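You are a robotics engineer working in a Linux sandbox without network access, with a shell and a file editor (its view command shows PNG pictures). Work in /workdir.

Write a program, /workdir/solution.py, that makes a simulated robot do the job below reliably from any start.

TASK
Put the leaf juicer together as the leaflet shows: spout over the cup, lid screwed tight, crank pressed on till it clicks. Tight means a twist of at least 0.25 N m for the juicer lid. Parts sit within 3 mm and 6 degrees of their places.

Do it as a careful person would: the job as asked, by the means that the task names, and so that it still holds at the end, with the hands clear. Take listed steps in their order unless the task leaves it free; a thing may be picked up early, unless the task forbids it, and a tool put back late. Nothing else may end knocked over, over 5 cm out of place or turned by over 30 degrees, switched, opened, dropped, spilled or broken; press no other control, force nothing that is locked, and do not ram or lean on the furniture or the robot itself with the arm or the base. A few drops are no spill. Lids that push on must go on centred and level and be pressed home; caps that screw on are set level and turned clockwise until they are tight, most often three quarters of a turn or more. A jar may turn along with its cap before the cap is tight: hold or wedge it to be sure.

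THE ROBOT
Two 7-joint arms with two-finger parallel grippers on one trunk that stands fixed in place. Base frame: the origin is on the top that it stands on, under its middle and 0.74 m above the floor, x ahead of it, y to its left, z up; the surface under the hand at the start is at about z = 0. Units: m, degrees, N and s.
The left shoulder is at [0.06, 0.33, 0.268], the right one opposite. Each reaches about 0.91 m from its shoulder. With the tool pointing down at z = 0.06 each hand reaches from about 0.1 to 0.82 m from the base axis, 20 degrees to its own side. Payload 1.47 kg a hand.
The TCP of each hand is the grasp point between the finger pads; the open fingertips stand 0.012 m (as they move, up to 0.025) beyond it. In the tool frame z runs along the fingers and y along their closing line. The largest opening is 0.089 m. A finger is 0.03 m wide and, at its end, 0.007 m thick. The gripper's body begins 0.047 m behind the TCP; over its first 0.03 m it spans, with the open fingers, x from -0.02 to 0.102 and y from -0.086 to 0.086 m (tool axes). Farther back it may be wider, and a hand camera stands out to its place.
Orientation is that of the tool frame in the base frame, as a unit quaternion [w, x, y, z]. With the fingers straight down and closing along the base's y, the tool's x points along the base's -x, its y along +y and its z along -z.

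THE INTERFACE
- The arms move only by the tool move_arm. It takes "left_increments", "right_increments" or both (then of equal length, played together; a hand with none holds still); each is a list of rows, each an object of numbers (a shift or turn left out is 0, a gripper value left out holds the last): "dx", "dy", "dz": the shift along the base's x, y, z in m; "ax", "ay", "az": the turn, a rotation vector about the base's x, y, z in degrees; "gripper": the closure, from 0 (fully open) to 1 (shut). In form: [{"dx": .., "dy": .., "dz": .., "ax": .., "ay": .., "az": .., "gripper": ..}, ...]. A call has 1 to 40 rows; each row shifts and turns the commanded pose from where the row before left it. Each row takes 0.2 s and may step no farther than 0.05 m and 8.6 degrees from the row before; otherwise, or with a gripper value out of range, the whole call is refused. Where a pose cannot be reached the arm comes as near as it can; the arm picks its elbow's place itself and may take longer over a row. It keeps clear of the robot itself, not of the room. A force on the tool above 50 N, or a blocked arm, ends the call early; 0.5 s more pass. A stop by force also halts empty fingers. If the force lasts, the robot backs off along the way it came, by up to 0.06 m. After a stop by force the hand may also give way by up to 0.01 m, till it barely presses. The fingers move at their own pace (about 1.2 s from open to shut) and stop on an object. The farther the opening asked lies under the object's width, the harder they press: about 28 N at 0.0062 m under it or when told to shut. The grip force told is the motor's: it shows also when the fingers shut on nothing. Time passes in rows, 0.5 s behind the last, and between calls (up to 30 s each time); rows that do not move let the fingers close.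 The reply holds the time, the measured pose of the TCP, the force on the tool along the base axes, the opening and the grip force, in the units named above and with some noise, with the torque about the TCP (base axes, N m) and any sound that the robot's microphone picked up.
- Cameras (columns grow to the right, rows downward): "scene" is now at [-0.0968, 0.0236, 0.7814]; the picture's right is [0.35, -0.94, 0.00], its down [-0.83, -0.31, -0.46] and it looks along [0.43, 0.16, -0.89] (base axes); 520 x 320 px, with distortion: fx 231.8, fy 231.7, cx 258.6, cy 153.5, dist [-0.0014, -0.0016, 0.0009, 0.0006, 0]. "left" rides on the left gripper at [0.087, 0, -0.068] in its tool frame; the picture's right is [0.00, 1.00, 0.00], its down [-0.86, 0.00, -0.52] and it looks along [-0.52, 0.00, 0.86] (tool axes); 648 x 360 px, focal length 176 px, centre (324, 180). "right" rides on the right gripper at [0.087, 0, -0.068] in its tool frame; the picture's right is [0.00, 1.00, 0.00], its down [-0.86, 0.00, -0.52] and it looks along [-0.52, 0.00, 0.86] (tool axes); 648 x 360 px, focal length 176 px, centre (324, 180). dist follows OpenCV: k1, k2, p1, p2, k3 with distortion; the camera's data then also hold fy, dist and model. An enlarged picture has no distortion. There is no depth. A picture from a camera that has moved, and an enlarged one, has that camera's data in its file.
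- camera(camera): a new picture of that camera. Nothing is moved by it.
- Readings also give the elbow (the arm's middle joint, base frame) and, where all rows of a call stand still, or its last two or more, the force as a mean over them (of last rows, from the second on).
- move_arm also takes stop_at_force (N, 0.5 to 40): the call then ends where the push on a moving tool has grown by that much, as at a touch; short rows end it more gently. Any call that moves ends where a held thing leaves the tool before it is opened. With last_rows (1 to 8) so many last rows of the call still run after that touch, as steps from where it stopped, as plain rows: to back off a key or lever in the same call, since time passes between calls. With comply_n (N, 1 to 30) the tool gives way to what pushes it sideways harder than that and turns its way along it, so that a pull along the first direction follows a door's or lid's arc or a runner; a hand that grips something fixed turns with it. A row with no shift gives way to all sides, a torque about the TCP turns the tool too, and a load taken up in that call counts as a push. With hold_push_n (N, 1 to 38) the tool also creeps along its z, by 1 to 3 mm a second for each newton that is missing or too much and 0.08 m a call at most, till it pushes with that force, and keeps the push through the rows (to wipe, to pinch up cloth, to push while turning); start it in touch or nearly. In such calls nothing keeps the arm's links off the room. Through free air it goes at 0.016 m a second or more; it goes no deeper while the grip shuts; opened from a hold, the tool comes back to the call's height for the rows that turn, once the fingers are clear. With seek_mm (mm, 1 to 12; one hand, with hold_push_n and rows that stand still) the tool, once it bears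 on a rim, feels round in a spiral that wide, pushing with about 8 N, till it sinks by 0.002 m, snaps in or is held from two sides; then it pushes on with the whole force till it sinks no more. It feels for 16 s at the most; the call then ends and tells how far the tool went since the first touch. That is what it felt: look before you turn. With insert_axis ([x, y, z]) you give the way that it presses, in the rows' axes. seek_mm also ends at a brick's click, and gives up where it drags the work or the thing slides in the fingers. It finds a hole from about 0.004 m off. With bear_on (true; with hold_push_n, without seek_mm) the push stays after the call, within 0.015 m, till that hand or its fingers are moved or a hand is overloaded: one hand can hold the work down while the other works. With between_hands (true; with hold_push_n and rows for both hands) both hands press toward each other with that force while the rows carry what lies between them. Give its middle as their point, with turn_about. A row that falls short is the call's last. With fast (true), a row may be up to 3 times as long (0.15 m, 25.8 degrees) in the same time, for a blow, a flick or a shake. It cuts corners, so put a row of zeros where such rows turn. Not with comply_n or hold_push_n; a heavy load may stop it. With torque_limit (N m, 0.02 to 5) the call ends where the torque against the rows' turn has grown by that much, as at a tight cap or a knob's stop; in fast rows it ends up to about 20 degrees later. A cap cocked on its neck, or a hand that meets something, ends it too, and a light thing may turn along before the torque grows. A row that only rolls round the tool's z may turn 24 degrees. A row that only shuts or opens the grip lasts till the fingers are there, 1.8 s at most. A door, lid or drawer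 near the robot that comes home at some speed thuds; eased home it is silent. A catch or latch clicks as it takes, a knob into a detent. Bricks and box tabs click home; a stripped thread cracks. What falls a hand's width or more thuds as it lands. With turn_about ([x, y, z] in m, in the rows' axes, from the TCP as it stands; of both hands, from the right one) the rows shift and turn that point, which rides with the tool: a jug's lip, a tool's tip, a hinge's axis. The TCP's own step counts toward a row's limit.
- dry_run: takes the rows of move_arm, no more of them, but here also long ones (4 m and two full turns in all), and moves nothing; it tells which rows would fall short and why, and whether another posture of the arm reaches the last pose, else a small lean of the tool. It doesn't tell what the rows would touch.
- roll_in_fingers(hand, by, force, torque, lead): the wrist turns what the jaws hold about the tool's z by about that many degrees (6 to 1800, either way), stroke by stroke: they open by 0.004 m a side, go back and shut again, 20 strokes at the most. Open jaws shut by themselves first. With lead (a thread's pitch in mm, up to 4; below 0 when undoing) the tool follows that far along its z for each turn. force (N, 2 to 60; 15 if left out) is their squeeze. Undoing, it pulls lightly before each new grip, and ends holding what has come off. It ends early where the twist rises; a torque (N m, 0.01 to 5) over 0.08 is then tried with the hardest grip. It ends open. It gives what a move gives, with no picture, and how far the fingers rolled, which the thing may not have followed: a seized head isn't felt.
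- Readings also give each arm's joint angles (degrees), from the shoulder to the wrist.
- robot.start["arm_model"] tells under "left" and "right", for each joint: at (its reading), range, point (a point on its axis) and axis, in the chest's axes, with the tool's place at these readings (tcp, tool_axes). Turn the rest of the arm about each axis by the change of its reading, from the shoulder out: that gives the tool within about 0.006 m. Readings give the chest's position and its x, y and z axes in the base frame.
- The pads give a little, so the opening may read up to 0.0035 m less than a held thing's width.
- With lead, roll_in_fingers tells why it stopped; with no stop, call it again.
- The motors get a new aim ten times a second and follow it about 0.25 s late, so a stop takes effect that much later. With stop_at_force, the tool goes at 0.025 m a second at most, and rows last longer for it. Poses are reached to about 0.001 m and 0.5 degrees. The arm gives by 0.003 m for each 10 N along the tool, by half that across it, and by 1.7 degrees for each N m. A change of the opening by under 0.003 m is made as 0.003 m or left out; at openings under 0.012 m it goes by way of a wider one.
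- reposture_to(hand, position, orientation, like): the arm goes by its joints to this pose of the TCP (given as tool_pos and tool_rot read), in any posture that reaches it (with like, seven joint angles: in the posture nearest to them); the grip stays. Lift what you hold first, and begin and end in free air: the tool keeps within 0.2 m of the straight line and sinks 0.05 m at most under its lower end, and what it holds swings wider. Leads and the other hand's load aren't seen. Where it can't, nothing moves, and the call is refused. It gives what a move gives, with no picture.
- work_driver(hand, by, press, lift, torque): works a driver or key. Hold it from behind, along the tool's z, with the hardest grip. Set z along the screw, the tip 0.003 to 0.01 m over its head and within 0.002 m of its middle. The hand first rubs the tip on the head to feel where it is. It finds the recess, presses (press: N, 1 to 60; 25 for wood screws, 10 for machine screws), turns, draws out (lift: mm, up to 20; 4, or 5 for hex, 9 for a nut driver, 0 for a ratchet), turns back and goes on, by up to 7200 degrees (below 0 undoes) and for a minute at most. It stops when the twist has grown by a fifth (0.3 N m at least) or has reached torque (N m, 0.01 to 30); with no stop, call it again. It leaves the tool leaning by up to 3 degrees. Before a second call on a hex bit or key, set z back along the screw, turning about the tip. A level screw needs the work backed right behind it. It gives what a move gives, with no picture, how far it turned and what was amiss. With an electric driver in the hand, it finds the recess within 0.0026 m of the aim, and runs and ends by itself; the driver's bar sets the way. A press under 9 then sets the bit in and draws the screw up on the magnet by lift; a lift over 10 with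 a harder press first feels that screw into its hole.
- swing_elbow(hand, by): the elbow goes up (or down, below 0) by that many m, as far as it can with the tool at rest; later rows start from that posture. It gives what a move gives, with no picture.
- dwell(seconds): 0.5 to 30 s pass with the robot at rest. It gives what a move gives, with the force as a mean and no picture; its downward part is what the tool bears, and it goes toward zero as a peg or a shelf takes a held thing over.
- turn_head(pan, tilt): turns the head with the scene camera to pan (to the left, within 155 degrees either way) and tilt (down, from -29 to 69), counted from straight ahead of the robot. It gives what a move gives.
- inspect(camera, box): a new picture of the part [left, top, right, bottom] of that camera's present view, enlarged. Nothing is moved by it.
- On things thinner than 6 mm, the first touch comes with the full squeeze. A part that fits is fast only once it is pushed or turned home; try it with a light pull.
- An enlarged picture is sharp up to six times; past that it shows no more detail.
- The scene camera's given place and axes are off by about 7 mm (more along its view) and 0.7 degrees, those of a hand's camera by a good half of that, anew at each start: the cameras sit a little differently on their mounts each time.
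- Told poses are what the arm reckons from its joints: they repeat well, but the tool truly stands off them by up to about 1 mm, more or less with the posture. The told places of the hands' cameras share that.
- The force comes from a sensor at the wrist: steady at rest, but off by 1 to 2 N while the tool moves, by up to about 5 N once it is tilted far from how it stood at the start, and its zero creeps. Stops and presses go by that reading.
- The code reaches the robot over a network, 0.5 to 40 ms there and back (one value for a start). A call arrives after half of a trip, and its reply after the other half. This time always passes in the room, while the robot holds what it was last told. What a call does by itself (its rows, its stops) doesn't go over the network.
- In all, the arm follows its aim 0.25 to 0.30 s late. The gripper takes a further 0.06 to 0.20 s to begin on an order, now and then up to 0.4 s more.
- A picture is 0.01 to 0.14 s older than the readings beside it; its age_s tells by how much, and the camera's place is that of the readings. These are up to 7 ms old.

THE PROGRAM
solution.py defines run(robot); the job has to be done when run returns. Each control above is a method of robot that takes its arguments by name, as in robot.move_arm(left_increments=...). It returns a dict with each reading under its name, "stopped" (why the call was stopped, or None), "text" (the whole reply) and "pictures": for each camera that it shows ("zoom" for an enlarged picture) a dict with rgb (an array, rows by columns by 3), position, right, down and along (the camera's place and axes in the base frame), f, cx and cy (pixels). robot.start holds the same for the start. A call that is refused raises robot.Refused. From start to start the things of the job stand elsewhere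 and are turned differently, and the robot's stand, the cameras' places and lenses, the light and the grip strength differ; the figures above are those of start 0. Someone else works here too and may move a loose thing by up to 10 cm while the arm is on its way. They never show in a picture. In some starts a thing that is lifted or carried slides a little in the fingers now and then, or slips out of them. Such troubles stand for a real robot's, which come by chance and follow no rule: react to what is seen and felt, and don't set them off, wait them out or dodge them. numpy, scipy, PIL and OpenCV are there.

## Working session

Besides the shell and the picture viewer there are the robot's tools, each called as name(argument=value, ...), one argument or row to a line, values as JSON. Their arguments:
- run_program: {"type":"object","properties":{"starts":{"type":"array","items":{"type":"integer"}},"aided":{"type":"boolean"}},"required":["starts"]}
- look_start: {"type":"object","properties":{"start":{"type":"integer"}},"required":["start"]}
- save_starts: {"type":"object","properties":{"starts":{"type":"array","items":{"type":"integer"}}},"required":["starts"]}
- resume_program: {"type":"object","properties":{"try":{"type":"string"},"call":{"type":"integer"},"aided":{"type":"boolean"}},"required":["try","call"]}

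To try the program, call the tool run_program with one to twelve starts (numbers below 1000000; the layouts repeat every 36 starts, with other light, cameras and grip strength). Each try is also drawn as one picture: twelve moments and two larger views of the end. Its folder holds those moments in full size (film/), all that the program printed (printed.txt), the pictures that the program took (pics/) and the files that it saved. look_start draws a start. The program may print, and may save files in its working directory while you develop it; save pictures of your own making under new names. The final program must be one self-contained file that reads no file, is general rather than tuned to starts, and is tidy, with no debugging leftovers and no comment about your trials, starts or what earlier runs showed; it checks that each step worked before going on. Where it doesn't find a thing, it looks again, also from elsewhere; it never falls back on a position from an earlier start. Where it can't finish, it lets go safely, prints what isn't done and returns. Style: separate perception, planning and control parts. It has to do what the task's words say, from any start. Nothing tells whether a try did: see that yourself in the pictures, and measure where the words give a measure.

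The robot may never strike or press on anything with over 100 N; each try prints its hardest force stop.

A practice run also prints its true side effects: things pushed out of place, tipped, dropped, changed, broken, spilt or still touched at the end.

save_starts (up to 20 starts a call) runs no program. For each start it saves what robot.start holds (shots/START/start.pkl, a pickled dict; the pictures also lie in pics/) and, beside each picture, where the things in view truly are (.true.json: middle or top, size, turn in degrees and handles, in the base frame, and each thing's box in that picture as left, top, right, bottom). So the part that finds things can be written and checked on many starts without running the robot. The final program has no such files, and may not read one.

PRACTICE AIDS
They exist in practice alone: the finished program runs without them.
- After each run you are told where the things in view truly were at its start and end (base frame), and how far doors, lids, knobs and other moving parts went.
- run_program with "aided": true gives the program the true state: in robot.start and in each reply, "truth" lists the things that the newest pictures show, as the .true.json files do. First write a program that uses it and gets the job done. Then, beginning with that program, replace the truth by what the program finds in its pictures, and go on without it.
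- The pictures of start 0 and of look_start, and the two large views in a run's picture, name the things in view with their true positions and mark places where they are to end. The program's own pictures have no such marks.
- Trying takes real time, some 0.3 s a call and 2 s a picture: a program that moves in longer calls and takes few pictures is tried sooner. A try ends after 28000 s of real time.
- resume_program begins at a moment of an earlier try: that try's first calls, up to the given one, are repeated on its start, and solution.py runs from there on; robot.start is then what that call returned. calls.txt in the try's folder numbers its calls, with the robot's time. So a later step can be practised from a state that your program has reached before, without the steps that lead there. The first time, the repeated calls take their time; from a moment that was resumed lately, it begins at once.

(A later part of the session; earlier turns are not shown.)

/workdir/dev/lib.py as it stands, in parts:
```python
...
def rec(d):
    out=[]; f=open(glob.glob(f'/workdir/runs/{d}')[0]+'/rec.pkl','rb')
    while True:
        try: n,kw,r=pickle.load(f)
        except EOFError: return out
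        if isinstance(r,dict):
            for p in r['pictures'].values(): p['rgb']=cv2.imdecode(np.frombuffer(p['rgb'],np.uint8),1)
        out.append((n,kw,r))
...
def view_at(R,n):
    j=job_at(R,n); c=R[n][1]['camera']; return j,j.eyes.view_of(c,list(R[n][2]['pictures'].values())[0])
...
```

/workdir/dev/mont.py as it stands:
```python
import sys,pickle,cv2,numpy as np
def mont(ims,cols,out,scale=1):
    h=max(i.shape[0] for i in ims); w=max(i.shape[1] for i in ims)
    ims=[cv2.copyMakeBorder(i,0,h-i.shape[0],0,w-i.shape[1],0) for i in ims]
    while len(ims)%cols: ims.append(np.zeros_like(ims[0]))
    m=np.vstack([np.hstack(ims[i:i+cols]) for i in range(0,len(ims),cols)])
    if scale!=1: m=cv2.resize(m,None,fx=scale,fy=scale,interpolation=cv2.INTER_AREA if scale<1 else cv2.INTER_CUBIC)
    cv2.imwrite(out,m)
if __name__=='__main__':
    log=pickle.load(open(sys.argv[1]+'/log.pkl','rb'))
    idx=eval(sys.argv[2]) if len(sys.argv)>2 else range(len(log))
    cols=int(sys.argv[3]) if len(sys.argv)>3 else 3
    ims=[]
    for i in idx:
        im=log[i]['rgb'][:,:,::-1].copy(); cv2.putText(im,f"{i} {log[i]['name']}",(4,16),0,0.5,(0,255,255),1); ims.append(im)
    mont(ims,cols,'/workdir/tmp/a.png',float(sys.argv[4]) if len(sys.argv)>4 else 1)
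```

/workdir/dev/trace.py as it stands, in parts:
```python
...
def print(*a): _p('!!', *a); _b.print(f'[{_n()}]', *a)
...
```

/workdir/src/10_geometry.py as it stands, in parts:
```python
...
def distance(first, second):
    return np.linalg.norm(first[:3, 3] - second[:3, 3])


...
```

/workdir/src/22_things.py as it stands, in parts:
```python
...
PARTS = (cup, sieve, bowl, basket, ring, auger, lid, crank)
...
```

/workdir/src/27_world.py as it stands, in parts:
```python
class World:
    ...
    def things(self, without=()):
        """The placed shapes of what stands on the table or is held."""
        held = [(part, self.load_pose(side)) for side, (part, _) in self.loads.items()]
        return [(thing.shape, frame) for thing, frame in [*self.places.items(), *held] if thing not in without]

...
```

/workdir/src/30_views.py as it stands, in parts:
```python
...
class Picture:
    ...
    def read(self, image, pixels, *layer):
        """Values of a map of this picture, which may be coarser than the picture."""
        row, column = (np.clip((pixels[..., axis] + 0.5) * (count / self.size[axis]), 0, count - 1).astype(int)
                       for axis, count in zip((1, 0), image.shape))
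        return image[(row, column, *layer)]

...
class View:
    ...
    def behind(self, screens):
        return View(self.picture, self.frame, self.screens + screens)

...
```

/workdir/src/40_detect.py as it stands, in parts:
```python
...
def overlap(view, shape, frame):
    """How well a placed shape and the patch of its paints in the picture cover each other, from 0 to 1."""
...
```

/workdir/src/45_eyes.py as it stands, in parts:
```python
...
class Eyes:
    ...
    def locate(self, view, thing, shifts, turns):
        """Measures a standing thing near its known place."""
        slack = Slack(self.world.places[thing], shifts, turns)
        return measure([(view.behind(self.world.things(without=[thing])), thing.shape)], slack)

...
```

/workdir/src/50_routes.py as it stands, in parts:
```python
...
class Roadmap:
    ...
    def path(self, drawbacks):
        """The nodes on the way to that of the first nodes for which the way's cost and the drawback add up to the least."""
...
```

```bash
cd /workdir; cat src/70_job.py
```

```text
# ======================================================================================
# The job
# ======================================================================================

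STANDOFF = 0.005       # gap at which a part is lined up over what it goes into
LID_TORQUE = 0.4       # N m
MOST_LID_TURN = 1500
LID_TIGHT_Z = 0.136
CRANK_HOME_Z = 0.19
PATIENCE = 7


class Job:
    def __init__(self, robot):
        self.world = World(robot.start)
        self.link = Link(robot, self.world)
        self.eyes = Eyes(self.link, self.world, robot.start)
        self.airspace = Airspace(self.world)
        self.planner = Planner(self.world, self.airspace)
        self.motion = Motion(self.link, self.world, self.airspace)
        self.gauged = set()     # the hands that have had a close look at the base
        self.move = None        # the move that is under way

    # ---- getting to know the place ----

    def calibrate(self):
        for side in SIDES:
            sights = []
            for opening in (WIDEST, 0.027, 0.06):
                self.motion.fingers(side, opening)
                sights.append(self.eyes.see_fingers(side))
                if len(sights) > 1 and self.eyes.calibrate(side, sights):
                    break
            else:
                raise Trouble(f"the {side} camera doesn't make out its fingers")
            self.motion.fingers(side, WIDEST)

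    def find_furniture(self):
        """Finds the table and the leaflet, which the arms have to keep clear of."""
        world, eyes = self.world, self.eyes
        views = []
        for pan in (0, -115, 115):
            self.link("turn_head", pan=pan, tilt=62)
            views.append(eyes.look("scene"))
        if None in views:
            raise Trouble("the table wasn't found")
        world.table = find_table(views)
        self.link("turn_head", pan=float(np.clip(np.degrees(np.arctan2(*(world.table[1::-1, 3] + (0, 0.15)))), -60, 60)),
                  tilt=62)
        views += eyes.look_with_all().values()
        eyes.find_leaflet(views)
        back = apply(world.table, grid(np.arange(-0.5, 0.51, 0.05), [0.15, 0.2, 0.25], [0.1]))
        for _, view in self.tour(back, np.ones(len(back)), lambda: leaflet in world.places):
            views.append(view)
            eyes.find_leaflet(views)
        if leaflet not in world.places:
            raise Trouble("the leaflet wasn't found")

    def find_juicer(self):
        """Finds the base and as many of the parts as can be seen."""
        views = self.eyes.look_with_all()
        for camera, view in views.items():
            self.eyes.examine(camera, view)
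        self.seek([base, *PARTS], seen=views.values(), rounds=5)
        self.seek([base])
        if base not in self.world.places:
            raise Trouble("the base wasn't found")

    def seek(self, things, seen=(), around=None, rounds=8):
        """Looks over the table from more and more places until these things are found."""
        world = self.world
        if all(thing in world.places for thing in things):
            return
        points = world.table_points(0.04, 0.04, 0.025)
        points = points[room_at(points, world.things() + world.stands()) > 0.015]
        interest = np.ones(len(points))
        if around is not None:
            interest += 20 * (np.linalg.norm(points[:, :2] - around[:2], axis=1) < 0.15)
        for view in seen:
            interest *= np.where(self.covered_by(view, points), 0.2, 1)
        for side, view in self.tour(points, interest, lambda: all(thing in world.places for thing in things), rounds):
            self.eyes.examine(side, view)

    def tour(self, points, interest, enough, rounds=8):
        """Views of the hands' cameras, each from where most is to be seen that is still of interest."""
        lookouts = None
        for _ in range(rounds):
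            if enough():
                return
            lookouts = lookouts or self.airspace.lookouts(points)
            merits = [sight @ interest / (8 + effort(posture - self.world.postures[side]))
                      for side, posture, sight in lookouts]
            side, posture, sight = lookouts.pop(int(np.argmax(merits)))
            try:
                self.motion.fingers(side, WIDEST)
                self.motion.travel(side, [posture])
            except Trouble:
                interest *= np.where(sight, 0.8, 1)
                continue
            view = self.eyes.look(side)
            if view:
                interest *= np.where(self.covered_by(view, points), 0.15, np.where(sight, 0.6, 1))
                yield side, view

    def covered_by(self, view, points):
        rest_of_view = view.behind(self.world.things())
        corners = points + 0.02 * np.r_[np.eye(3), -np.eye(3)][:, None]
        return rest_of_view.sees(view.project(corners)).all(0) & (view.pixel_size(points) < 4.5 * MM)

    # ---- taking a part up and setting it down ----

    def approach(self, part):
        """Brings a hand over a part, going after it if it has been moved. Gives the move to make."""
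        world, looked = self.world, None
        for _ in range(10):
            move = self.move = self.planner.next_move(part)
            side, pick = move.first.side, move.first.pick
            there = distance(world.tools[side], pick.entry) < 0.03 and angle_between(world.tools[side], pick.entry) < 20
            self.motion.fingers(side, move.first.grip.coming * MM)
            try:
                self.motion.travel(side, pick.postures, move.first.drop.postures)
            except NoWay:
                self.planner.spoilt.append((side, pick.tool))
                continue
            if not (there and looked == side) and not self.planner.in_line(part, world.places[part]):
                before, looked = dict(world.places), side
                self.eyes.recheck(side, part)
                if part not in world.places:
                    raise Lost(f"the {part.name} isn't where it was")
                if world.changed_near(part, before):
                    continue
            if part is not cup or not self.turns_out_upended(move.first):
                return move
        raise Trouble(f"no hand came to rest over the {part.name}")

    def turns_out_upended(self, move):
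        """Feels whether the clear cup's top is open, if that is in doubt. Tells whether it stands otherwise than thought."""
        world, motion, side, place = self.world, self.motion, move.side, self.world.places[cup]
        if len(world.ways[cup]) == 1 or abs(place[2, 2]) < 0.9:
            return False
        rim = pose(world.middle(cup) * (1, 1, 2), move.pick.tool[:3, :3]) @ shift(z=-fingertip(0))
        rise = max(world.tools[side][2, 3], rim[2, 3] + LOW_THINGS)
        motion.fingers(side, 0)
        motion.reach(side, shift(z=rise - rim[2, 3]) @ rim)
        motion.reach(side, shift(z=0.03) @ rim)
        shut = motion.lower(side, shift(z=-6 * MM) @ rim, gentle=0.02, force=3)
        motion.rise(side, rise)
        world.ways[cup] = [cup.rest_poses[-1 if shut else 0]]
        if shut == (place[2, 2] < 0):
            return False
        world.places[cup] = shift(*place[:2, 3]) @ world.ways[cup][0]
        return True

    def go_round(self, move):
        """Lowers the open fingers to where they can shut on a part, with a close look on the way."""
        world, motion, part, side, grip = self.world, self.motion, move.part, move.side, move.grip
        motion.fingers(side, grip.coming * MM)
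        tool = move.pick.tool
        lowest = apply(tool, gripper(round(grip.coming)).skin)[:, 2].min()
        clear = apply(world.places[part], part.shape.skin)[:, 2].max() + 0.012 - lowest
        motion.reach(side, move.pick.entry)
        motion.reach(side, shift(z=max(clear, LOW_THINGS + 0.01 - lowest)) @ tool)
        if motion.lower(side, shift(z=clear) @ tool, gentle=0):
            raise Trouble(f"the hand met something over the {part.name}")
        if part not in world.fitted:
            self.see_under_hand(move)
        tool = world.places[part] @ move.hold
        motion.reach(side, shift(z=clear) @ tool)
        motion.lower(side, tool)
        if distance(world.tools[side], tool) > 3 * MM:
            raise Trouble(f"the fingers didn't get round the {part.name}")

    def see_under_hand(self, move):
        world, part = self.world, move.part
        view = self.eyes.close_up(move.side, apply(world.places[part], part.shape.skin), 0.012)
        fit = self.eyes.locate(view, part, (2, 2, 0.7), (0.3, 0.3, 2))
        if fit.agreement < 0.3:
            world.lose(part)
            raise Lost(f"the {part.name} isn't under the hand")
        if part is bowl and move.seats and spout_fit(view, fit.frame).agreement < 0.55:
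            raise Trouble("the spout isn't where it seemed to be")
        world.places[part] = laid_like(fit.frame, world.places[part])

    def pick(self, move):
        self.go_round(move)
        if not self.motion.grasp(move.side, move.grip):
            raise Trouble(f"the fingers didn't close on the {move.part.name}")
        self.note_load(move, self.world.places.pop(move.part))
        self.motion.back_off(move.side, move.pick)
        self.see_load(move.side)

    def note_load(self, move, place):
        """Enters that the fingers have shut on a part at this pose, which centres it between them."""
        grasp = inverse(self.world.tools[move.side]) @ place
        self.world.loads[move.side] = (move.part, shift(y=inverse(move.hold)[1, 3] - grasp[1, 3]) @ grasp)

    def take_over(self, move):
        """Passes a part from one hand to the other in the air."""
        world, motion, side, giver = self.world, self.motion, move.side, move.giver.side
        motion.travel(giver, move.giver.drop.postures[::-1])
        self.see_load(giver)
        motion.fingers(side, WIDEST)
        motion.follow(side, self.airspace.route(side, move.pick.postures[0], world.postures[giver]))
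        tool = world.load_pose(giver) @ move.hold
        motion.reach(side, tool @ shift(z=-0.07))
        if motion.glide(side, tool, 0.005, stop_at_force=5) or not motion.grasp(side, move.grip):
            raise Trouble(f"the {side} hand didn't get hold of the {move.part.name}")
        self.note_load(move, world.load_pose(giver))
        del world.loads[giver]
        motion.fingers(giver, WIDEST)
        motion.back_off(giver, move.giver.drop)
        self.see_load(side)

    def see_load(self, side, *more_points):
        """Measures the part in the fingers, in a view that holds some more points too. Gives the view."""
        part = self.world.loads[side][0]
        points = np.vstack([apply(self.world.load_pose(side), part.shape.skin), *more_points])
        view = self.eyes.close_up(side, points, 0.008)
        self.motion.check_loads()
        if not self.eyes.locate_load(side, view):
            raise Trouble(f"the {part.name} doesn't sit in the fingers as it should")
        return view

    def tool_for(self, side, place):
        """The tool pose that brings the part in the fingers to this pose."""
        return place @ inverse(self.world.loads[side][1])

    def release(self, move):
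        self.world.unload(move.side)
        self.motion.fingers(move.side, move.grip.leaving * MM)

    def set_down(self, move):
        world, side, part = self.world, move.side, move.part
        self.see_load(side)
        tool = self.tool_for(side, move.target)
        self.motion.reach(side, shift(z=LOW_THINGS + 0.01) @ tool)
        self.motion.lower(side, shift(z=-3 * MM) @ tool, gentle=0.008)
        if world.tools[side][2, 3] - tool[2, 3] > 5 * MM:
            raise Trouble(f"something is in the way of the {part.name}")
        self.release(move)
        world.places[part] = move.target
        if part is not cup or len(world.ways[cup]) == 1:
            world.ways[part] = [shift(z=move.target[2, 3]) @ pose(rotation=move.target[:3, :3])]
        self.motion.back_off(side, move.drop)

    # ---- fitting a part ----

    def gauge_base(self, side):
        """Measures the base with this hand's camera, once; what is already on it goes along."""
        world = self.world
        if side not in self.gauged:
            before = world.places[base]
            view = self.eyes.close_up(side, apply(before, BASE.skin), 0.025)
            fit = self.eyes.locate(view, base, (2, 2, 0.7) if self.gauged else (8, 8, 0.7), (0.2, 0.2, 2))
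            if fit.agreement < 0.3:
                raise Trouble("the base isn't seen where it should be")
            change = laid_like(fit.frame, before) @ inverse(before)
            for thing in (base, *world.fitted):
                world.places[thing] = change @ world.places[thing]
            self.gauged.add(side)

    def over(self, side, part, guide, z):
        """The tool pose that holds a part level at this height, in line with a guide."""
        world = self.world
        centre = world.places[guide] @ inverse(guide.seat_pose) @ part.seat_pose
        yaw = yaw_of(world.places[base] if part.keyed else world.load_pose(side))
        return self.tool_for(side, flat_pose(*centre[:2, 3], z, yaw))

    def see_guide(self, side, guide):
        """Measures a guide and the part over it in the same picture. Tells whether the guide was seen."""
        world = self.world
        rim = apply(world.places[guide], guide.shape.skin)
        view = self.see_load(side, rim[length(rim - world.load_pose(side)[:3, 3]) < 0.06])
        fit = self.eyes.locate(view, guide, (1.2, 1.2, 0.5), (0.2, 0.2, 1))
        if fit.agreement > 0.25:
            world.places[guide] = laid_like(fit.frame, world.places[guide])
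        return fit.agreement > 0.25

    def line_up(self, side, part, guide, z):
        """Brings a part in line with a guide, looking from a step aside if the part hides it."""
        world = self.world
        self.motion.lower(side, self.over(side, part, guide, z), gentle=0)
        for _ in range(3):
            before = world.tools[side]
            if not self.see_guide(side, guide) and guide is part.guides[0][0]:
                self.motion.glide(side, before @ shift(y=0.022), 0.008, stop_at_force=6)
                if not self.see_guide(side, guide):
                    raise Trouble(f"the {guide.name} isn't seen where it should be")
            target = self.over(side, part, guide, z)
            self.motion.glide(side, target, 0.002, stop_at_force=6)
            if np.linalg.norm((target - before)[:2, 3]) < 1.2 * MM and angle_between(before, target) < 1.5:
                return

    def slide_in(self, side, part, guide, entry, bottom, last):
        """Lowers a part past the height at which it meets a guide, down to another."""
        enough = entry - max(1.8 * MM, 0.3 * (entry - bottom)) if last else bottom + MM
        for attempt in range(3):
            self.line_up(side, part, guide, entry + STANDOFF)
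            touched = self.motion.lower(side, self.over(side, part, guide, bottom - 4 * MM * last), gentle=0.01 * last)
            if touched and self.world.load_pose(side)[2, 3] > enough and attempt:
                self.motion.feel_for_hole(side)
                self.motion.lower(side, shift(z=bottom - 4 * MM * last - self.world.load_pose(side)[2, 3])
                                  @ self.world.tools[side], gentle=0.01)
            if self.world.load_pose(side)[2, 3] <= enough:
                return
            self.motion.rise(side, self.over(side, part, guide, entry + STANDOFF)[2, 3])
        raise Trouble(f"the {part.name} doesn't go onto the {guide.name}")

    def fit_in(self, move):
        world, side, part = self.world, move.side, move.part
        self.gauge_base(side)
        self.see_load(side)
        guide, entry = part.guides[0]
        self.motion.reach(side, self.over(side, part, guide, world.load_pose(side)[2, 3]))
        bottoms = [entry * MM + STANDOFF for _, entry in part.guides[1:]] + [part.seat[1] * MM]
        for (guide, entry), bottom in zip(part.guides, bottoms):
            self.slide_in(side, part, guide, entry * MM, bottom, bottom == bottoms[-1])
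        if part is lid:
            self.motion.press(side, 5)
        self.release(move)
        self.motion.back_off(side, move.drop)
        self.inspect(side, part, part.seat[1] * MM)
        world.fitted.append(part)

    def inspect(self, side, part, z):
        """Checks in a picture that a part sits in its place, at this height."""
        world, guide = self.world, part.guides[0][0]
        centre = world.places[guide] @ inverse(guide.seat_pose) @ part.seat_pose
        seat = world.places[part] = flat_pose(*centre[:2, 3], z, yaw_of(world.places[part]))
        self.motion.fingers(side, WIDEST)
        view = self.eyes.close_up(side, apply(seat, part.shape.skin), 0.02)
        fit = self.eyes.locate(view, part, (1.2, 1.2, 0.5), (0.5, 0.5, 2))
        loose = self.eyes.locate(view, part, (2, 2, 3), (4, 4, 2))
        if max(fit.agreement, loose.agreement) < 0.25:
            if part not in world.fitted:
                world.lose(part)
            raise Trouble(f"the {part.name} isn't seen in its place")
        if loose.agreement > 1.3 * fit.agreement and (distance(loose.frame, seat) > 4 * MM or tilt_of(loose.frame) > 5):
            world.places[part] = loose.frame
            raise Trouble(f"the {part.name} doesn't sit right")
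        world.places[part] = laid_like(fit.frame, seat)

    # ---- the steps ----

    def add(self, part):
        """Gets one part into the juicer."""
        world = self.world
        while part not in world.fitted:
            self.seek([part], around=world.trails.get(part))
            if part not in world.places:
                world.lose(part)
                raise Trouble(f"the {part.name} wasn't found")
            move = self.approach(part)
            self.pick(move.first)
            if move.giver:
                self.take_over(move)
            self.motion.travel(move.side, move.drop.postures)
            (self.fit_in if move.seats else self.set_down)(move)

    def come_to(self, part, grips):
        """Brings a hand over a fitted part. Gives the move by which it can get at it."""
        move = self.move = self.planner.handling(part, grips)
        self.motion.travel(move.side, move.pick.postures)
        self.gauge_base(move.side)
        return move

    def screw_tight(self, part):
        """Turns the lid clockwise, stroke by stroke, until the twist rises."""
        world, motion = self.world, self.motion
        move = self.come_to(part, part.grips)
        self.go_round(move)
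        side = move.side
        start, end = self.planner.free_roll(side, 120)
        poised = world.tools[side] @ turn(Z_AXIS, start)
        if end - start < 20:
            raise Trouble("the hand has no room to turn the lid")
        for _ in range(int(MOST_LID_TURN / (end - start))):
            poised[2, 3] = world.tools[side][2, 3]
            motion.fingers(side, (move.grip.width + 11) * MM)
            motion.reach(side, poised)
            text = self.link("roll_in_fingers", hand=side, by=float(end - start), force=25, torque=LID_TORQUE, lead=4)["text"]
            rolled = float(re.search(r"fingers rolled: (\S+)", text)[1])
            world.places[part] = shift(z=world.tools[side][2, 3] - poised[2, 3]) @ world.places[part] @ turn(Z_AXIS, -rolled)
            if "torque asked" in text:
                break
        else:
            raise Trouble("the lid doesn't get tight")
        motion.fingers(side, (move.grip.width + 14) * MM)
        motion.back_off(side, move.pick)
        self.inspect(side, part, LID_TIGHT_Z)

    def press_home(self, part):
        """Presses on the crank's hub with shut fingers, harder each time, until it clicks."""
        move = self.come_to(part, [HUB_PRESS])
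        side, tool = move.side, self.world.places[part] @ move.hold
        self.motion.fingers(side, 0)
        self.motion.reach(side, shift(z=0.04) @ tool)
        self.motion.lower(side, shift(z=-8 * MM) @ tool, gentle=0.01)
        clicked = any("snap" in self.motion.press(side, force, rows=15) for force in (26, 32, 38))
        self.motion.back_off(side, move.pick)
        if not clicked:
            raise Trouble("the crank didn't click")
        self.inspect(side, part, CRANK_HOME_Z)

    # ---- what to do when a step goes wrong ----

    def persist(self, step, part):
        """Does a step, trying again after trouble."""
        failures = 0
        while True:
            try:
                self.recover()
                step(part)
                self.move = None
                return
            except Trouble as trouble:
                print(f"Trouble: {trouble}.")
                self.learn_from(trouble, part)
                failures += trouble.weight
                if failures >= PATIENCE:
                    raise

    def learn_from(self, trouble, part):
        """Has a part looked for anew if it seems out of reach, and else shuns the pose that failed."""
        world, move = self.world, self.move
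        if isinstance(trouble, OutOfReach) and part not in world.fitted:
            world.lose(part)
        elif move and not isinstance(trouble, Lost):
            failed, site = (move.first, move.first.pick) if part in world.places else (move, move.drop)
            self.planner.spoilt.append((failed.side, site.tool))

    def recover(self):
        """Leaves the hands of a failed move empty and high up."""
        world, motion = self.world, self.motion
        steps = {step.side: step for step in (self.move, self.move.first)} if self.move else {}
        for side, step in sorted(steps.items(), key=lambda pair: pair[0] in world.loads):
            if side not in world.loads:
                motion.fingers(side, max(world.openings[side], step.grip.width * MM) + 0.012)
            for site in filter(None, (step.pick, step.drop)):
                motion.back_off(side, site)
            if side in world.loads:
                self.move = self.planner.way_down(dataclasses.replace(step, giver=None))
                motion.travel(side, self.move.drop.postures)
                self.set_down(self.move)
        self.move = None

    def let_go(self):
        """Puts down whatever is still held, where it is if there is no better way."""
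        try:
            self.recover()
        except Trouble:
            for side in list(self.world.loads):
                start = self.world.tools[side]
                self.motion.lower(side, shift(z=-start[2, 3]) @ start)
                self.world.unload(side)
                self.motion.fingers(side, WIDEST)
                self.motion.rise(side, start[2, 3])

    def stand_clear(self):
        """Takes both hands away from the juicer."""
        world = self.world
        for side in SIDES:
            if base in world.places and distance(world.tools[side], world.places[base] @ shift(z=0.2)) < 0.2:
                self.motion.rise(side, 0.36)


def run(robot):
    job = Job(robot)
    steps = [("put in", job.add, part) for part in PARTS]
    steps.insert(PARTS.index(lid) + 1, ("screw tight", job.screw_tight, lid))
    steps.append(("press home", job.press_home, crank))
    try:
        job.calibrate()
        job.find_furniture()
        job.find_juicer()
        while steps:
            job.persist(*steps[0][1:])
            del steps[0]
        print("The juicer is put together.")
    except Trouble as trouble:
        print(f"Giving up: {trouble}. Not done:", ", ".join(f"{what} the {part.name}" for what, _, part in steps) + ".")
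    with contextlib.suppress(Trouble):
        job.let_go()
        job.stand_clear()
```

```bash
cd /workdir; cp -r src backup/src_v5; cat dev/drop.py; echo ------; cat dev/askew.py; echo ------; cat dev/rec.py; echo ------; cat dev/trace.py; echo ------; cat dev/lib.py; echo -----; cat tmp/tumb.py; cat tmp/mksamples.py
```

```text
# ---- development: lets parts fall on purpose, to practise the recovery ----
_D = dict(rng=None, count=collections.Counter(), armed=None)
_CHANCE = {cup: 0.6, sieve: 0.6, bowl: 0.6, basket: 0.5, ring: 0.4, auger: 0.6, lid: 0.6, crank: 0.5}
_pick0, _follow0 = Job.pick, Motion.follow
def _pick(self, move):
    _pick0(self, move)
    if _D['rng'] is None: _D['rng'] = np.random.default_rng(int(abs(self.world.places[base][0, 3]) * 1e8))
    if _D['rng'].random() < _CHANCE[move.part] and _D['count'][move.part] < 2:
        _D['count'][move.part] += 1; _D['armed'] = move.side
def _follow(self, side, route):
    if _D['armed'] != side or not route or side not in self.world.loads: return _follow0(self, side, route)
    _D['armed'] = None; arm = self.world.arms[side]; part = self.world.loads[side][0]
    qs = np.vstack([joint_line(a, b) for a, b in itertools.pairwise([self.world.postures[side], *route])])
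    path = arm.tools(qs); k = int(_D['rng'].random() ** 1.3 * len(path)); path = path[:k + 3]
    keep = [path[0]]
    for t in path[1:]:
        if distance(t, keep[-1]) > 0.03 or angle_between(t, keep[-1]) > 6: keep.append(t)
    rows = [row for a, b in zip(keep, keep[1:]) for row in rows_between(a, b, 0.049)] or [np.zeros(6)]
    names = ("dx", "dy", "dz", "ax", "ay", "az")
    rows = [dict(zip(names, map(float, np.r_[row[:3], np.degrees(row[3:])]))) for row in rows]
    rows[max(0, len(rows) - 3)]['gripper'] = 0
    for first in range(0, len(rows), 40): self.link("move_arm", **{f"{side}_increments": rows[first:first + 40]})
    self.fingers(side, WIDEST); self.link("dwell", seconds=2)
    print('DROP', part.name, _fr(self.world.load_pose(side)))
    self.world.lose(self.world.unload(side))
    raise Lost(f"the {part.name} slipped out of the fingers")
Job.pick, Motion.follow = _pick, _follow
------


# ---- development: collects pictures of parts that have fallen on things ----
_NM={'juice cup':cup,'foam sieve':sieve,'spouted bowl':bowl,'strainer basket':basket,'seal ring':ring,'juicer auger':auger,'juicer lid':lid,'juicer crank':crank}
def _main(robot):
    job = Job(robot); w, mo = job.world, job.motion
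    job.calibrate(); job.find_furniture(); job.find_juicer()
    rng = np.random.default_rng(int(abs(w.places[base][0, 3]) * 1e8)); k = int(rng.integers(0, 6))
    for part in PARTS[:k]: job.persist(job.add, part)
    for part in rng.permutation(PARTS[k:]):
        try:
            job.recover(); job.seek([part], rounds=3)
            if part not in w.places: continue
            move = job.approach(part); job.pick(move.first); side = move.first.side; job.move = None
            others = [t for t in PARTS if t in w.places and t not in w.fitted]
            for _ in range(40):
                at = apply(w.places[base], [rng.uniform(-0.06, 0.11), rng.uniform(-0.05, 0.05), 0]) if rng.random() < 0.7 or not others else w.middle(others[rng.integers(len(others))]) + rng.normal(size=3) * 0.012
                tops = [apply(F, s.skin)[length((apply(F, s.skin) - at)[:, :2]) < 0.075][:, 2].max(initial=0.02) for s, F in w.things(without=[part])]
                z = max(tops) + part.shape.radius + 0.012
                tool = flat_pose(*at[:2], z, rng.uniform(0, 360)) @ turn(Y_AXIS, rng.choice([0, 25, -25, 45])) @ TOOL_DOWN
                site = job.planner.sites(side, 70, tool[None], max(0.02, 0.27 - z), [part])[0]
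                if site and site.cost < 4: break
            mo.travel(side, site.postures); mo.reach(side, tool); w.unload(side); del w.places[part]; mo.fingers(side, WIDEST); job.link('dwell', seconds=2); mo.back_off(side, site)
            lo = job.airspace.lookouts(np.array([[*at[:2], 0.05]])); lo = [l for l in lo if l[2][0] > 0.7]
            for i in rng.permutation(len(lo))[:3]:
                s, q, _ = lo[i]; mo.fingers(s, WIDEST); mo.travel(s, [q]); job.link.settle()
                r = job.link('camera', camera=s); tr = [t for t in (r['truth']['things'] if isinstance(r['truth'], dict) else r['truth']) if _NM.get(t['name']) is part]
                if tr:
                    job.eyes.close_up(s, np.array(tr[0]['centre'])[None] + rng.normal(size=3) * 0.008, part.shape.radius + 0.035)
                    _p('SAMPLE', part.name, '|', tr[0]['centre'], tr[0]['tilt'])
        except Trouble as e:
            print(e)
            with contextlib.suppress(Trouble): job.let_go()
            job.move = None
_job_run = _main
------


# ---- development recorder ----
import pickle as _pickle, time as _time
_job_run = run
class _Rec:
    def __init__(s, robot):
        s._r = robot; s.start = robot.start; s.Refused = robot.Refused
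        s._f = open('rec.pkl', 'wb'); s._put('start', {}, robot.start)
    def _put(s, name, kw, r):
        if isinstance(r, dict):
            r = dict(r)
            j = _J.get('job')
            if j is not None and name in ('camera', 'inspect', 'reposture_to', 'move_arm'):
                w = j.world
                r['state'] = dict(table=w.table, places={t.name: F.copy() for t, F in w.places.items()}, fitted=[t.name for t in w.fitted], fallen=[t.name for t in getattr(w, 'fallen', ())], ways={t.name: list(v) for t, v in w.ways.items()},
                                  loads={h: (t.name, F) for h, (t, F) in w.loads.items()}, head=j.eyes.head,
                                  lenses={c: dict(vars(l)) for c, l in j.eyes.lenses.items()})
            r['pictures'] = {c: {**p, 'rgb': cv2.imencode('.png', np.asarray(p['rgb']))[1].tobytes()} for c, p in (r.get('pictures') or {}).items()}
        _pickle.dump((name, kw, r), s._f); s._f.flush()
    def __getattr__(s, name):
        def call(**kw):
            try: r = getattr(s._r, name)(**kw)
            except s.Refused as e:
                s._put(name, kw, str(e)); _J['n'] = _n() + 1; print('   [refused]', name, str(e)[:300]); raise
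            s._put(name, kw, r); return r
        return call
def run(robot):
    t0 = _time.process_time()
    _job_run(_Rec(robot))
    print('cpu', round(_time.process_time() - t0, 1))
_wrap(Job, '__init__', lambda s, a, k, r, t: _J.update(job=s))
------


# ---- development tracing ----
import time as _t
np.set_printoptions(precision=1, suppress=True, linewidth=200)
_J = {}
def _n(): return _J.get('n', 0)
import builtins as _b
def _p(*a):
    with open('trace.txt', 'a') as f: _b.print(f'[{_n()}]', *a, file=f)
def print(*a): _p('!!', *a); _b.print(f'[{_n()}]', *a)
def _wrap(cls, name, show):
    f = getattr(cls, name)
    def g(self, *a, **k):
        t = _t.process_time(); r = f(self, *a, **k); show(self, a, k, r, _t.process_time() - t); return r
    setattr(cls, name, g)
def _fr(F): return f'{F[:3,3]*1000} yaw {yaw_of(F):.0f} tilt {tilt_of(F):.1f}'
def _count(self, a, k, r, t):
    _J['n'] = _n() + 1
    if (a[0] in ('roll_in_fingers',) and 'stopped' in r['text']) or 'hold_push_n' in k or (r.get('stopped') and 'as was asked' not in r['stopped']) or 'heard' in r['text']:
        _p('   reply', a[0], {x: y for x, y in k.items() if 'incr' not in x and x not in ('like', 'orientation', 'position')}, [l[:330] for l in r['text'].split('\n') if not l.startswith(('left_', 'right_', 'chest', 'head', 'clock', 'stops so far'))])
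_wrap(Link, '__call__', _count)
_wrap(Eyes, 'calibrate', lambda s, a, k, r, t: _p('calib', a[0], r, twist_of(s.lenses[a[0]].correction) * 1000))
_wrap(Eyes, 'find_leaflet', lambda s, a, k, r, t: _p('leaflet', _fr(s.world.places[leaflet]) if leaflet in s.world.places else None, 'table', _fr(s.world.table)))
_m0 = measure; _last = []
def measure(sights, slack, tries=3):
    f = _m0(sights, slack, tries); _last.append((f, slack, sights)); del _last[:-1]; return f
_e0 = explanations; _ex = []
def explanations(*a):
    r = _e0(*a); _ex[:] = r; return r
def _conf(s, a, k, r, t):
    _p('identify', a[0], a[2].name, a[1][:2] * 1000, '->', (_ex[0].thing.name, _fr(_ex[0].frame)) if _ex else None, ' '.join(f'({e.thing.name[:3]} {tilt_of(e.frame):.0f} {e.score:.2f})' for e in _ex[:4]), '' if a[2] in s.world.places else 'NO')
_wrap(Eyes, 'identify', _conf)
def _dev():
    f, sl, _ = _last[-1]; d = twist_of(inverse(sl.pivot) @ f.frame @ inverse(sl.expected) @ sl.pivot)
    return f'agr {f.agreement:.2f} v{f.in_view:.1f} d {d[:3]*1000} {np.degrees(d[3:])}'
_wrap(Eyes, 'locate', lambda s, a, k, r, t: _p('  locate', a[1].name, _dev(), _fr(r.frame)))
_wrap(Eyes, 'locate_load', lambda s, a, k, r, t: _p('  load', s.world.loads[a[0]][0].name, _dev(), _fr(s.world.load_pose(a[0]))))
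_wrap(Planner, 'next_move', lambda s, a, k, r, t: _p('plan', a[0].name, r.side, 'pitch', r.grip.pitch, r.grip.roll, *(('from giver', r.giver.grip.pitch, _fr(r.pick.tool)) if r.giver else ()), 'seat' if r.seats else 'stage ' + _fr(r.target), f'cost {r.cost:.1f} ({r.pick.cost:.1f} {r.drop.cost:.1f}) {t:.1f}s'))
def _fol(s, a, k, r, t):
    if not a[1]: return
    e = np.degrees(s.world.postures[a[0]] - a[1][-1]); _p('  go', a[0], len(a[1]), np.degrees(a[1][-1]).round(), 'off %.0f' % abs(e).max())
_wrap(Motion, 'follow', _fol)
def _low(s, a, k, r, t):
    if r: _p('  touched', '%.1f above target' % (1000 * (s.world.tools[a[0]][2, 3] - a[1][2, 3])), _fr(s.world.load_pose(a[0])) if a[0] in s.world.loads else '')
_wrap(Motion, 'lower', _low)
_wrap(Planner, 'free_roll', lambda s, a, k, r, t: _p('free_roll', r))
_wrap(Job, 'turns_out_upended', lambda s, a, k, r, t: _p('probe', r, [round(tilt_of(w)) for w in s.world.ways[cup]]))
------
import os; os.environ["OPENBLAS_NUM_THREADS"]="1"
import sys,pickle,glob,json,os,time
for _f in sorted(glob.glob('/workdir/src/*.py')): exec(compile(open(_f).read(),_f,'exec'))
sys.path.insert(0,'/workdir/dev')
from mont import mont
np.set_printoptions(precision=2,suppress=True,linewidth=170)
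def shot(s):
    st=pickle.load(open(f'/workdir/shots/{s}/start.pkl','rb')); tr={}
    for f in glob.glob(f'/workdir/shots/{s}/**/*.true.json',recursive=True):
        for t in json.load(open(f))['things']: tr[t['name']]=t
    return st,tr
def rec(d):
    out=[]; f=open(glob.glob(f'/workdir/runs/{d}')[0]+'/rec.pkl','rb')
    while True:
        try: n,kw,r=pickle.load(f)
        except EOFError: return out
        if isinstance(r,dict):
            for p in r['pictures'].values(): p['rgb']=cv2.imdecode(np.frombuffer(p['rgb'],np.uint8),1)
        out.append((n,kw,r))
def toolpose(st,h): return pose(st[h+'_tool_pos'],Rotation.from_quat(st[h+'_tool_rot'],scalar_first=True).as_matrix())
def campose(p): return pose(p['position'],Rotation.from_matrix(np.column_stack([p['right'],p['down'],p['along']])).as_matrix())
def overlay(v,items,scale=2,crop=None,sp=4,hide=True):
    im=cv2.resize(v.picture.rgb.astype(np.uint8)[:,:,::-1],None,fx=scale,fy=scale,interpolation=cv2.INTER_CUBIC); al=[]
    for sh,fr in items:
        P,T=sh.visible_edges(apply(inverse(fr),v.eye),sp*v.pixel_size(fr[:3,3])); P=apply(fr,P)
        uv=(v.project(P)+0.5)*scale-0.5; al.append(uv)
        ok=v.picture.shows(uv/scale)
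        if hide: ok&=range_to(v.screens,v.eye,unit(P-v.eye))>np.linalg.norm(P-v.eye,axis=1)
        for u in uv[ok]: cv2.circle(im,(int(u[0]*16),int(u[1]*16)),12,(255,255,0),-1,cv2.LINE_AA,4)
    if crop:
        uv=np.vstack(al); lo=np.maximum(uv.min(0)-crop,0).astype(int); hi=(uv.max(0)+crop).astype(int); im=im[lo[1]:hi[1],lo[0]:hi[0]]
    return im
NAMES={'juice cup':cup,'foam sieve':sieve,'spouted bowl':bowl,'strainer basket':basket,'seal ring':ring,'juicer auger':auger,'juicer lid':lid,'juicer crank':crank,'juicer leaflet':leaflet}
CEN={cup:(0,0,26),sieve:(0,0,12),bowl:(16,0,35),basket:(0,0,30.5),ring:(0,0,5),auger:(0,0,52.5),lid:(0,0,21.5),crank:(32.5,0,21)}
def truepose(t):
    th=NAMES[t['name']]
    if th is leaflet: return flat_pose(*t['centre'][:2],0,t['yaw'])@shift(0,-0.09,0)@turn(X_AXIS,-27.8)
    return flat_pose(*t['centre'],t['yaw'])@turn(X_AXIS,t['tilt'])@pose(-np.array(CEN[th])*MM)
cv2.setNumThreads(1)

THINGS={t.name:t for t in (leaflet,base,*PARTS)}
class Fake:
    class Refused(Exception): pass
    def __init__(s,R,n=1): s.R=R; s.n=n; s.start=R[0][2]; s.stop=None
    def __getattr__(s,name):
        def call(**kw):
            if s.stop is not None and s.n>=s.stop: raise StopIteration
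            if name=='dwell' and s.R[s.n][0]!='dwell': return s.last
            c,k,r=s.R[s.n]; assert c==name,(s.n,c,name); s.n+=1
            if isinstance(r,str): raise s.Refused(r)
            return r
        return call
def job_at(R,n):
    """The job as it stood when call n was made; its next call gives that call's reply."""
    f=Fake(R,n); j=Job(f); w=j.world; st=R[n][2]['state']
    f.last=next(R[i][2] for i in range(n-1,-1,-1) if isinstance(R[i][2],dict) and 'left_tool_pos' in R[i][2]); w.read(f.last)
    w.table=st['table']; w.places.update({THINGS[k]:F for k,F in st['places'].items()}); w.fitted+=[THINGS[k] for k in st['fitted']]
    w.loads.update({h:(THINGS[k],F) for h,(k,F) in st['loads'].items()}); j.eyes.head=st['head']
    w.ways.update({THINGS[k]:v for k,v in st.get('ways',{}).items()})
    for c,d in st['lenses'].items(): vars(j.eyes.lenses[c]).update(d)
    return j
def view_at(R,n):
    j=job_at(R,n); c=R[n][1]['camera']; return j,j.eyes.view_of(c,list(R[n][2]['pictures'].values())[0])
def replay(R,stop):
    f=Fake(R); f.stop=stop; j=Job(f)
    try:
        j.calibrate(); j.find_furniture(); j.find_juicer()
        for p in PARTS: j.add(p)
    except StopIteration: pass
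    except RuntimeError: pass
    f.stop=None
    return j
-----
exec(open('/workdir/dev/lib.py').read())
S=pickle.load(open('tmp/samples.pkl','rb'))
def err(th,F,c,t): return length(apply(F,np.array(CEN[th])*MM)-c)*1000, tilt_of(F)-t
ims=[]
for i in eval(sys.argv[1]):
    run,n,name,c,t,R=S[i]; th=THINGS[name]; j,v=view_at(R,3); w=j.world
    ray=v.frame[:3,:3]@np.r_[((v.picture.size-1)/2-v.picture.centre)/v.picture.focal,1]
    seed=v.eye+ray*(min(c[2],0.03 if i%2 else 1)-v.eye[2])/ray[2]
    t0=time.time(); ex=explanations(v.behind(w.things()),seed,{th:th.rest_poses},0.7); t1=time.time()
    va=v.among(w.things()); tu=tumbled(va,th,seed); t2=time.time()
    f=lambda s:'%.2f e%.0f/%.0f'%(s.score,*err(th,s.frame,c,t))
    print(i,run[4:],name,t,'z%.0f'%(c[2]*1000),'| rest',f(ex[0]) if ex else None,'| free',*[f(s) for s in tu[:3]],'%.1f %.1fs'%(t1-t0,t2-t1),flush=True)
    if len(sys.argv)>2:
        im=overlay(va,[(th.shape,tu[0].frame)] if tu else [],1); cv2.putText(im,f'{i}',(5,25),0,0.9,(0,0,255),2); ims.append(im)
if ims: mont(ims,3,'tmp/m.png',0.66)
exec(open('/workdir/dev/lib.py').read())
import re
S=[]
for d in sorted(glob.glob('runs/029_*'))+sorted(glob.glob('runs/030_*')):
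    R=rec(d[5:])
    for l in open(d+'/trace.txt'):
        m=re.match(r'\[(\d+)\] SAMPLE (.*) \| (\[.*\]) (\d+)',l)
        if m:
            n=int(m[1]); assert R[n][0]=='inspect' and R[n-1][0]=='camera'
            S.append((d[5:],n,m[2],np.array(eval(m[3])),int(m[4]),[R[0][:2]+({**R[0][2]},)]+R[n-2:n+1]))
pickle.dump(S,open('tmp/samples.pkl','wb')); print(len(S))
ims=[]; last=None
for run,n,name,c,t,R in S:
    if (run,name)==last: continue
    last=(run,name); im=np.ascontiguousarray(list(R[3][2]['pictures'].values())[0]['rgb'][:,:,::-1]); cv2.putText(im,f'{run} {n} {name} {t}',(5,25),0,0.9,(0,0,255),2); ims.append(im)
mont(ims,4,'tmp/m.png',0.5)
```

```bash
cd /workdir; cat tmp/sl2.py; ls runs | wc -l; ls runs | tr '\n' ' '; df -h /workdir | tail -1; cat tmp/dropplan.py
```

```text
exec(open('/workdir/dev/lib.py').read())
import re
def lite(d):
    out=[]; f=open(d+'/rec.pkl','rb')
    while True:
        try: n,kw,r=pickle.load(f)
        except EOFError: return out
        if isinstance(r,dict): r['pictures']={}
        out.append((n,kw,r))
seen=set(); nr=0
for d in sorted(glob.glob('runs/02[1-7]_*')):
    if not os.path.exists(d+'/rec.pkl'): continue
    R=lite(d); nr+=1; t0={}; st=None
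    for i,(c,k,r) in enumerate(R):
        if not isinstance(r,dict): continue
        st=r.get('state',st)
        if 'left_tool_pos' not in r: continue
        for s in SIDES:
            if r[s+'_grasp_force']>8 and s not in t0: t0[s]=(r['clock'],np.array(r[s+'_tool_pos']))
            if r['stopped'] and 'left the tool' in r['stopped'] and s in r['stopped'][:40] and s in t0:
                p=np.array(r[s+'_tool_pos']); b=st['places']['base'][:3,3]
                nxt=next((x[2]['state'] for x in R[i+1:] if isinstance(x[2],dict) and 'state' in x[2]),st)
                gone=[n for n in THINGS if n not in nxt['places'] and (n in st['places'] or n in [v[0] for v in st['loads'].values()])]
                print(d[5:],c[:4],gone,'dt %.1f'%(r['clock']-t0[s][0]),'z %.2f'%p[2],'moved %.2f'%length((p-t0[s][1])[:2]),'to base %.2f'%length((p-b)[:2]))
            if r[s+'_grasp_force']<3 or (r['stopped'] and 'left the tool' in r['stopped']): t0.pop(s,None)
print(nr)
105
002_start1 004_start1 005_start27 006_start27 007_start27 008_start27 009_start27 010_start27 011_start27 012_start27 013_start27 014_start27 015_start27 016_start36 016_start37 016_start38 016_start39 016_start40 016_start41 016_start42 016_start43 016_start44 016_start45 016_start46 016_start47 017_start7 018_start2 018_start27 018_start7 019_start0 019_start1 019_start3 019_start4 019_start5 019_start6 019_start7 019_start8 020_start10 020_start11 020_start12 020_start13 020_start14 020_start15 020_start16 020_start17 020_start18 020_start19 020_start20 020_start9 021_start16 022_start0 022_start1 022_start11 022_start12 022_start13 022_start16 022_start20 022_start22 022_start4 022_start5 022_start6 022_start8 023_start21 023_start23 023_start24 023_start25 023_start26 023_start28 023_start29 023_start30 024_start0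 024_start1 024_start31 024_start32 024_start33 024_start34 024_start35 024_start5 025_start13 026_start0 026_start1 026_start11 026_start13 026_start22 026_start30 026_start5 026_start6 027_start10 027_start13 027_start19 027_start22 028_start36 028_start38 028_start40 028_start43 028_start45 028_start47 029_start12 029_start15 029_start2 029_start20 029_start24 029_start4 029_start7 029_start9 /dev/vda        252G  6.8G   75G   9% /
exec(open('/workdir/tmp/plan.py').read().split('def simulate')[0])
def case(seed):
    rng=np.random.default_rng(seed)
    while True:
        s=int(rng.integers(36)); w=world_for(s)
        if w is None: continue
        part=PARTS[rng.integers(8)]
        if part not in w.places: continue
        src=w.middle(part); del w.places[part]
        for p in PARTS[:PARTS.index(part)]: w.places[p]=w.places[base]@p.seat_pose; w.fitted.append(p)
        rest=part.rest_poses[rng.integers(len(part.rest_poses))]
        at=src+(w.places[base][:3,3]-src)*rng.uniform(0,1)**2; ang=rng.uniform(0,6.283); d=np.array([np.cos(ang),np.sin(ang),0])
        F=flat_pose(*at[:2],0,rng.uniform(0,360))@pose(-apply(rest,part.shape.middle)*(1,1,0))@rest
        solids=w.things()+w.stands()+[(WALLS,w.table)]
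        free=lambda F: room_at(apply(F,part.shape.skin),solids).min()>0.001
        if not free(F): continue
        hit=False
        for k in range(int(rng.exponential(0.1)/0.004)):
            G=pose(0.004*d)@F
            if not free(G): hit=True; break
            F=G
        if hit: F=pose(-d*rng.exponential(0.008))@F
        if not w.on_table(apply(F,part.shape.middle)[None],0.01)[0] or not free(F): continue
        w.places[part]=F
        names=[t.name for t in w.places if t is not part]+['mast','lfoot','rfoot','wall']
        gaps=[sh.gap(f,apply(F,part.shape.skin)).min() for sh,f in w.things(without=[part])+w.stands()+[(WALLS,w.table)]]
        return s,w,part,sorted(zip(np.round(np.multiply(gaps,1000)).astype(int).tolist(),names))[:2]
if __name__=='__main__':
  for seed in eval(sys.argv[1]):
    s,w,part,near=case(seed); A=Airspace(w); P=Planner(w,A); t0=time.time()
    try:
        m=P.next_move(part); f=m.first; r=f'{"pass " if m.giver else ""}{f.side} p{f.grip.pitch} r{f.grip.roll} {"seat" if m.seats else "stage %d"%tilt_of(m.target)} {m.cost:.1f}'
    except Trouble: r='FAIL'
    print(seed,s,part.name,'tilt',round(tilt_of(w.places[part])),w.middle(part)[:2],near,r,f'{time.time()-t0:.1f}s',flush=True)
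```

```bash
cd /workdir; cat > tmp/seat.py <<'E'
exec(open('/workdir/dev/lib.py').read())
res=collections.defaultdict(list)
for d in sorted(glob.glob(sys.argv[1])):
    if not os.path.exists(d+'/rec.pkl'): continue
    R=rec(d[5:])
    for n,(c,k,r) in enumerate(R):
        if c!='inspect' or not isinstance(r,dict) or 'state' not in r: continue
        st=r['state']; nf=len(st['fitted'])
        if st['loads'] or nf>=8 or 'base' not in st['places']: continue
        part=PARTS[nf]
        if part.name not in st['places'] or distance(st['places'][part.name],st['places']['base']@part.seat_pose)>0.004: continue
        j,v=view_at(R,n); w=j.world
        def rate(p):
            f=j.eyes.locate(v,p,(1.2,1.2,0.5),(0.5,0.5,2)); vb=v.behind(w.things(without=[p]))
            return f.agreement,overlap(vb,p.shape,f.frame),f.in_view
        res[part.name,'in'].append(rate(part))
        if nf<7:
            nx=PARTS[nf+1]; w.places[nx]=w.places[base]@nx.seat_pose; res[nx.name,'out'].append(rate(nx))
for k in sorted(res):
    a=np.array(res[k]); print(k,len(a),'agr',np.quantile(a[:,0],[0,.1,.5,.9,1]),'ovl',np.quantile(a[:,1],[0,.1,.5,.9,1]),'view',np.quantile(a[:,2],[0,.5,1]))
E
python3 tmp/seat.py 'runs/02[2-7]_*'
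```

```text
('auger', 'in') 31 agr [0.73 0.83 0.89 0.93 0.93] ovl [0.   0.   0.51 0.76 0.82] view [0.64 0.7  0.87]
('auger', 'out') 32 agr [0.17 0.22 0.26 0.32 0.39] ovl [0.   0.01 0.02 0.1  0.27] view [0.57 0.64 0.68]
('basket', 'in') 32 agr [0.6  0.7  0.79 0.89 0.91] ovl [0.   0.   0.59 0.79 0.85] view [0.71 0.8  0.82]
('basket', 'out') 33 agr [0.29 0.35 0.4  0.47 0.56] ovl [0.   0.   0.   0.01 0.1 ] view [0.68 0.7  0.79]
('bowl', 'in') 33 agr [0.81 0.84 0.89 0.92 0.94] ovl [0.62 0.76 0.87 0.91 0.92] view [0.94 0.97 1.  ]
('bowl', 'out') 33 agr [0.1  0.17 0.33 0.45 0.5 ] ovl [0.   0.   0.   0.03 0.22] view [0.04 0.09 0.63]
('crank', 'in') 27 agr [0.66 0.74 0.84 0.88 0.89] ovl [0.6  0.77 0.81 0.83 0.86] view [1. 1. 1.]
('crank', 'out') 15 agr [0.09 0.13 0.2  0.25 0.26] ovl [0.01 0.01 0.02 0.04 0.15] view [0.24 0.47 0.85]
('cup', 'in') 33 agr [0.56 0.6  0.69 0.74 0.77] ovl [0.   0.   0.   0.82 0.85] view [0.78 0.9  1.  ]
('lid', 'in') 15 agr [0.7  0.74 0.85 0.88 0.9 ] ovl [0.65 0.68 0.87 0.92 0.92] view [0.8  0.92 0.94]
('lid', 'out') 31 agr [0.19 0.2  0.27 0.36 0.44] ovl [0.   0.   0.   0.   0.29] view [0.74 0.88 0.95]
('seal ring', 'in') 32 agr [0.74 0.78 0.88 0.94 0.96] ovl [0.   0.85 0.9  0.92 0.93] view [0.64 0.78 0.85]
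('seal ring', 'out') 32 agr [0.32 0.36 0.43 0.5  0.61] ovl [0.   0.   0.   0.01 0.12] view [0.71 0.75 0.82]
('sieve', 'in') 33 agr [0.66 0.69 0.78 0.85 0.9 ] ovl [0.   0.   0.   0.91 0.92] view [0.87 1.   1.  ]
('sieve', 'out') 33 agr [0.2  0.23 0.27 0.36 0.41] ovl [0.   0.   0.   0.03 0.14] view [0.94 1.   1.  ]
```

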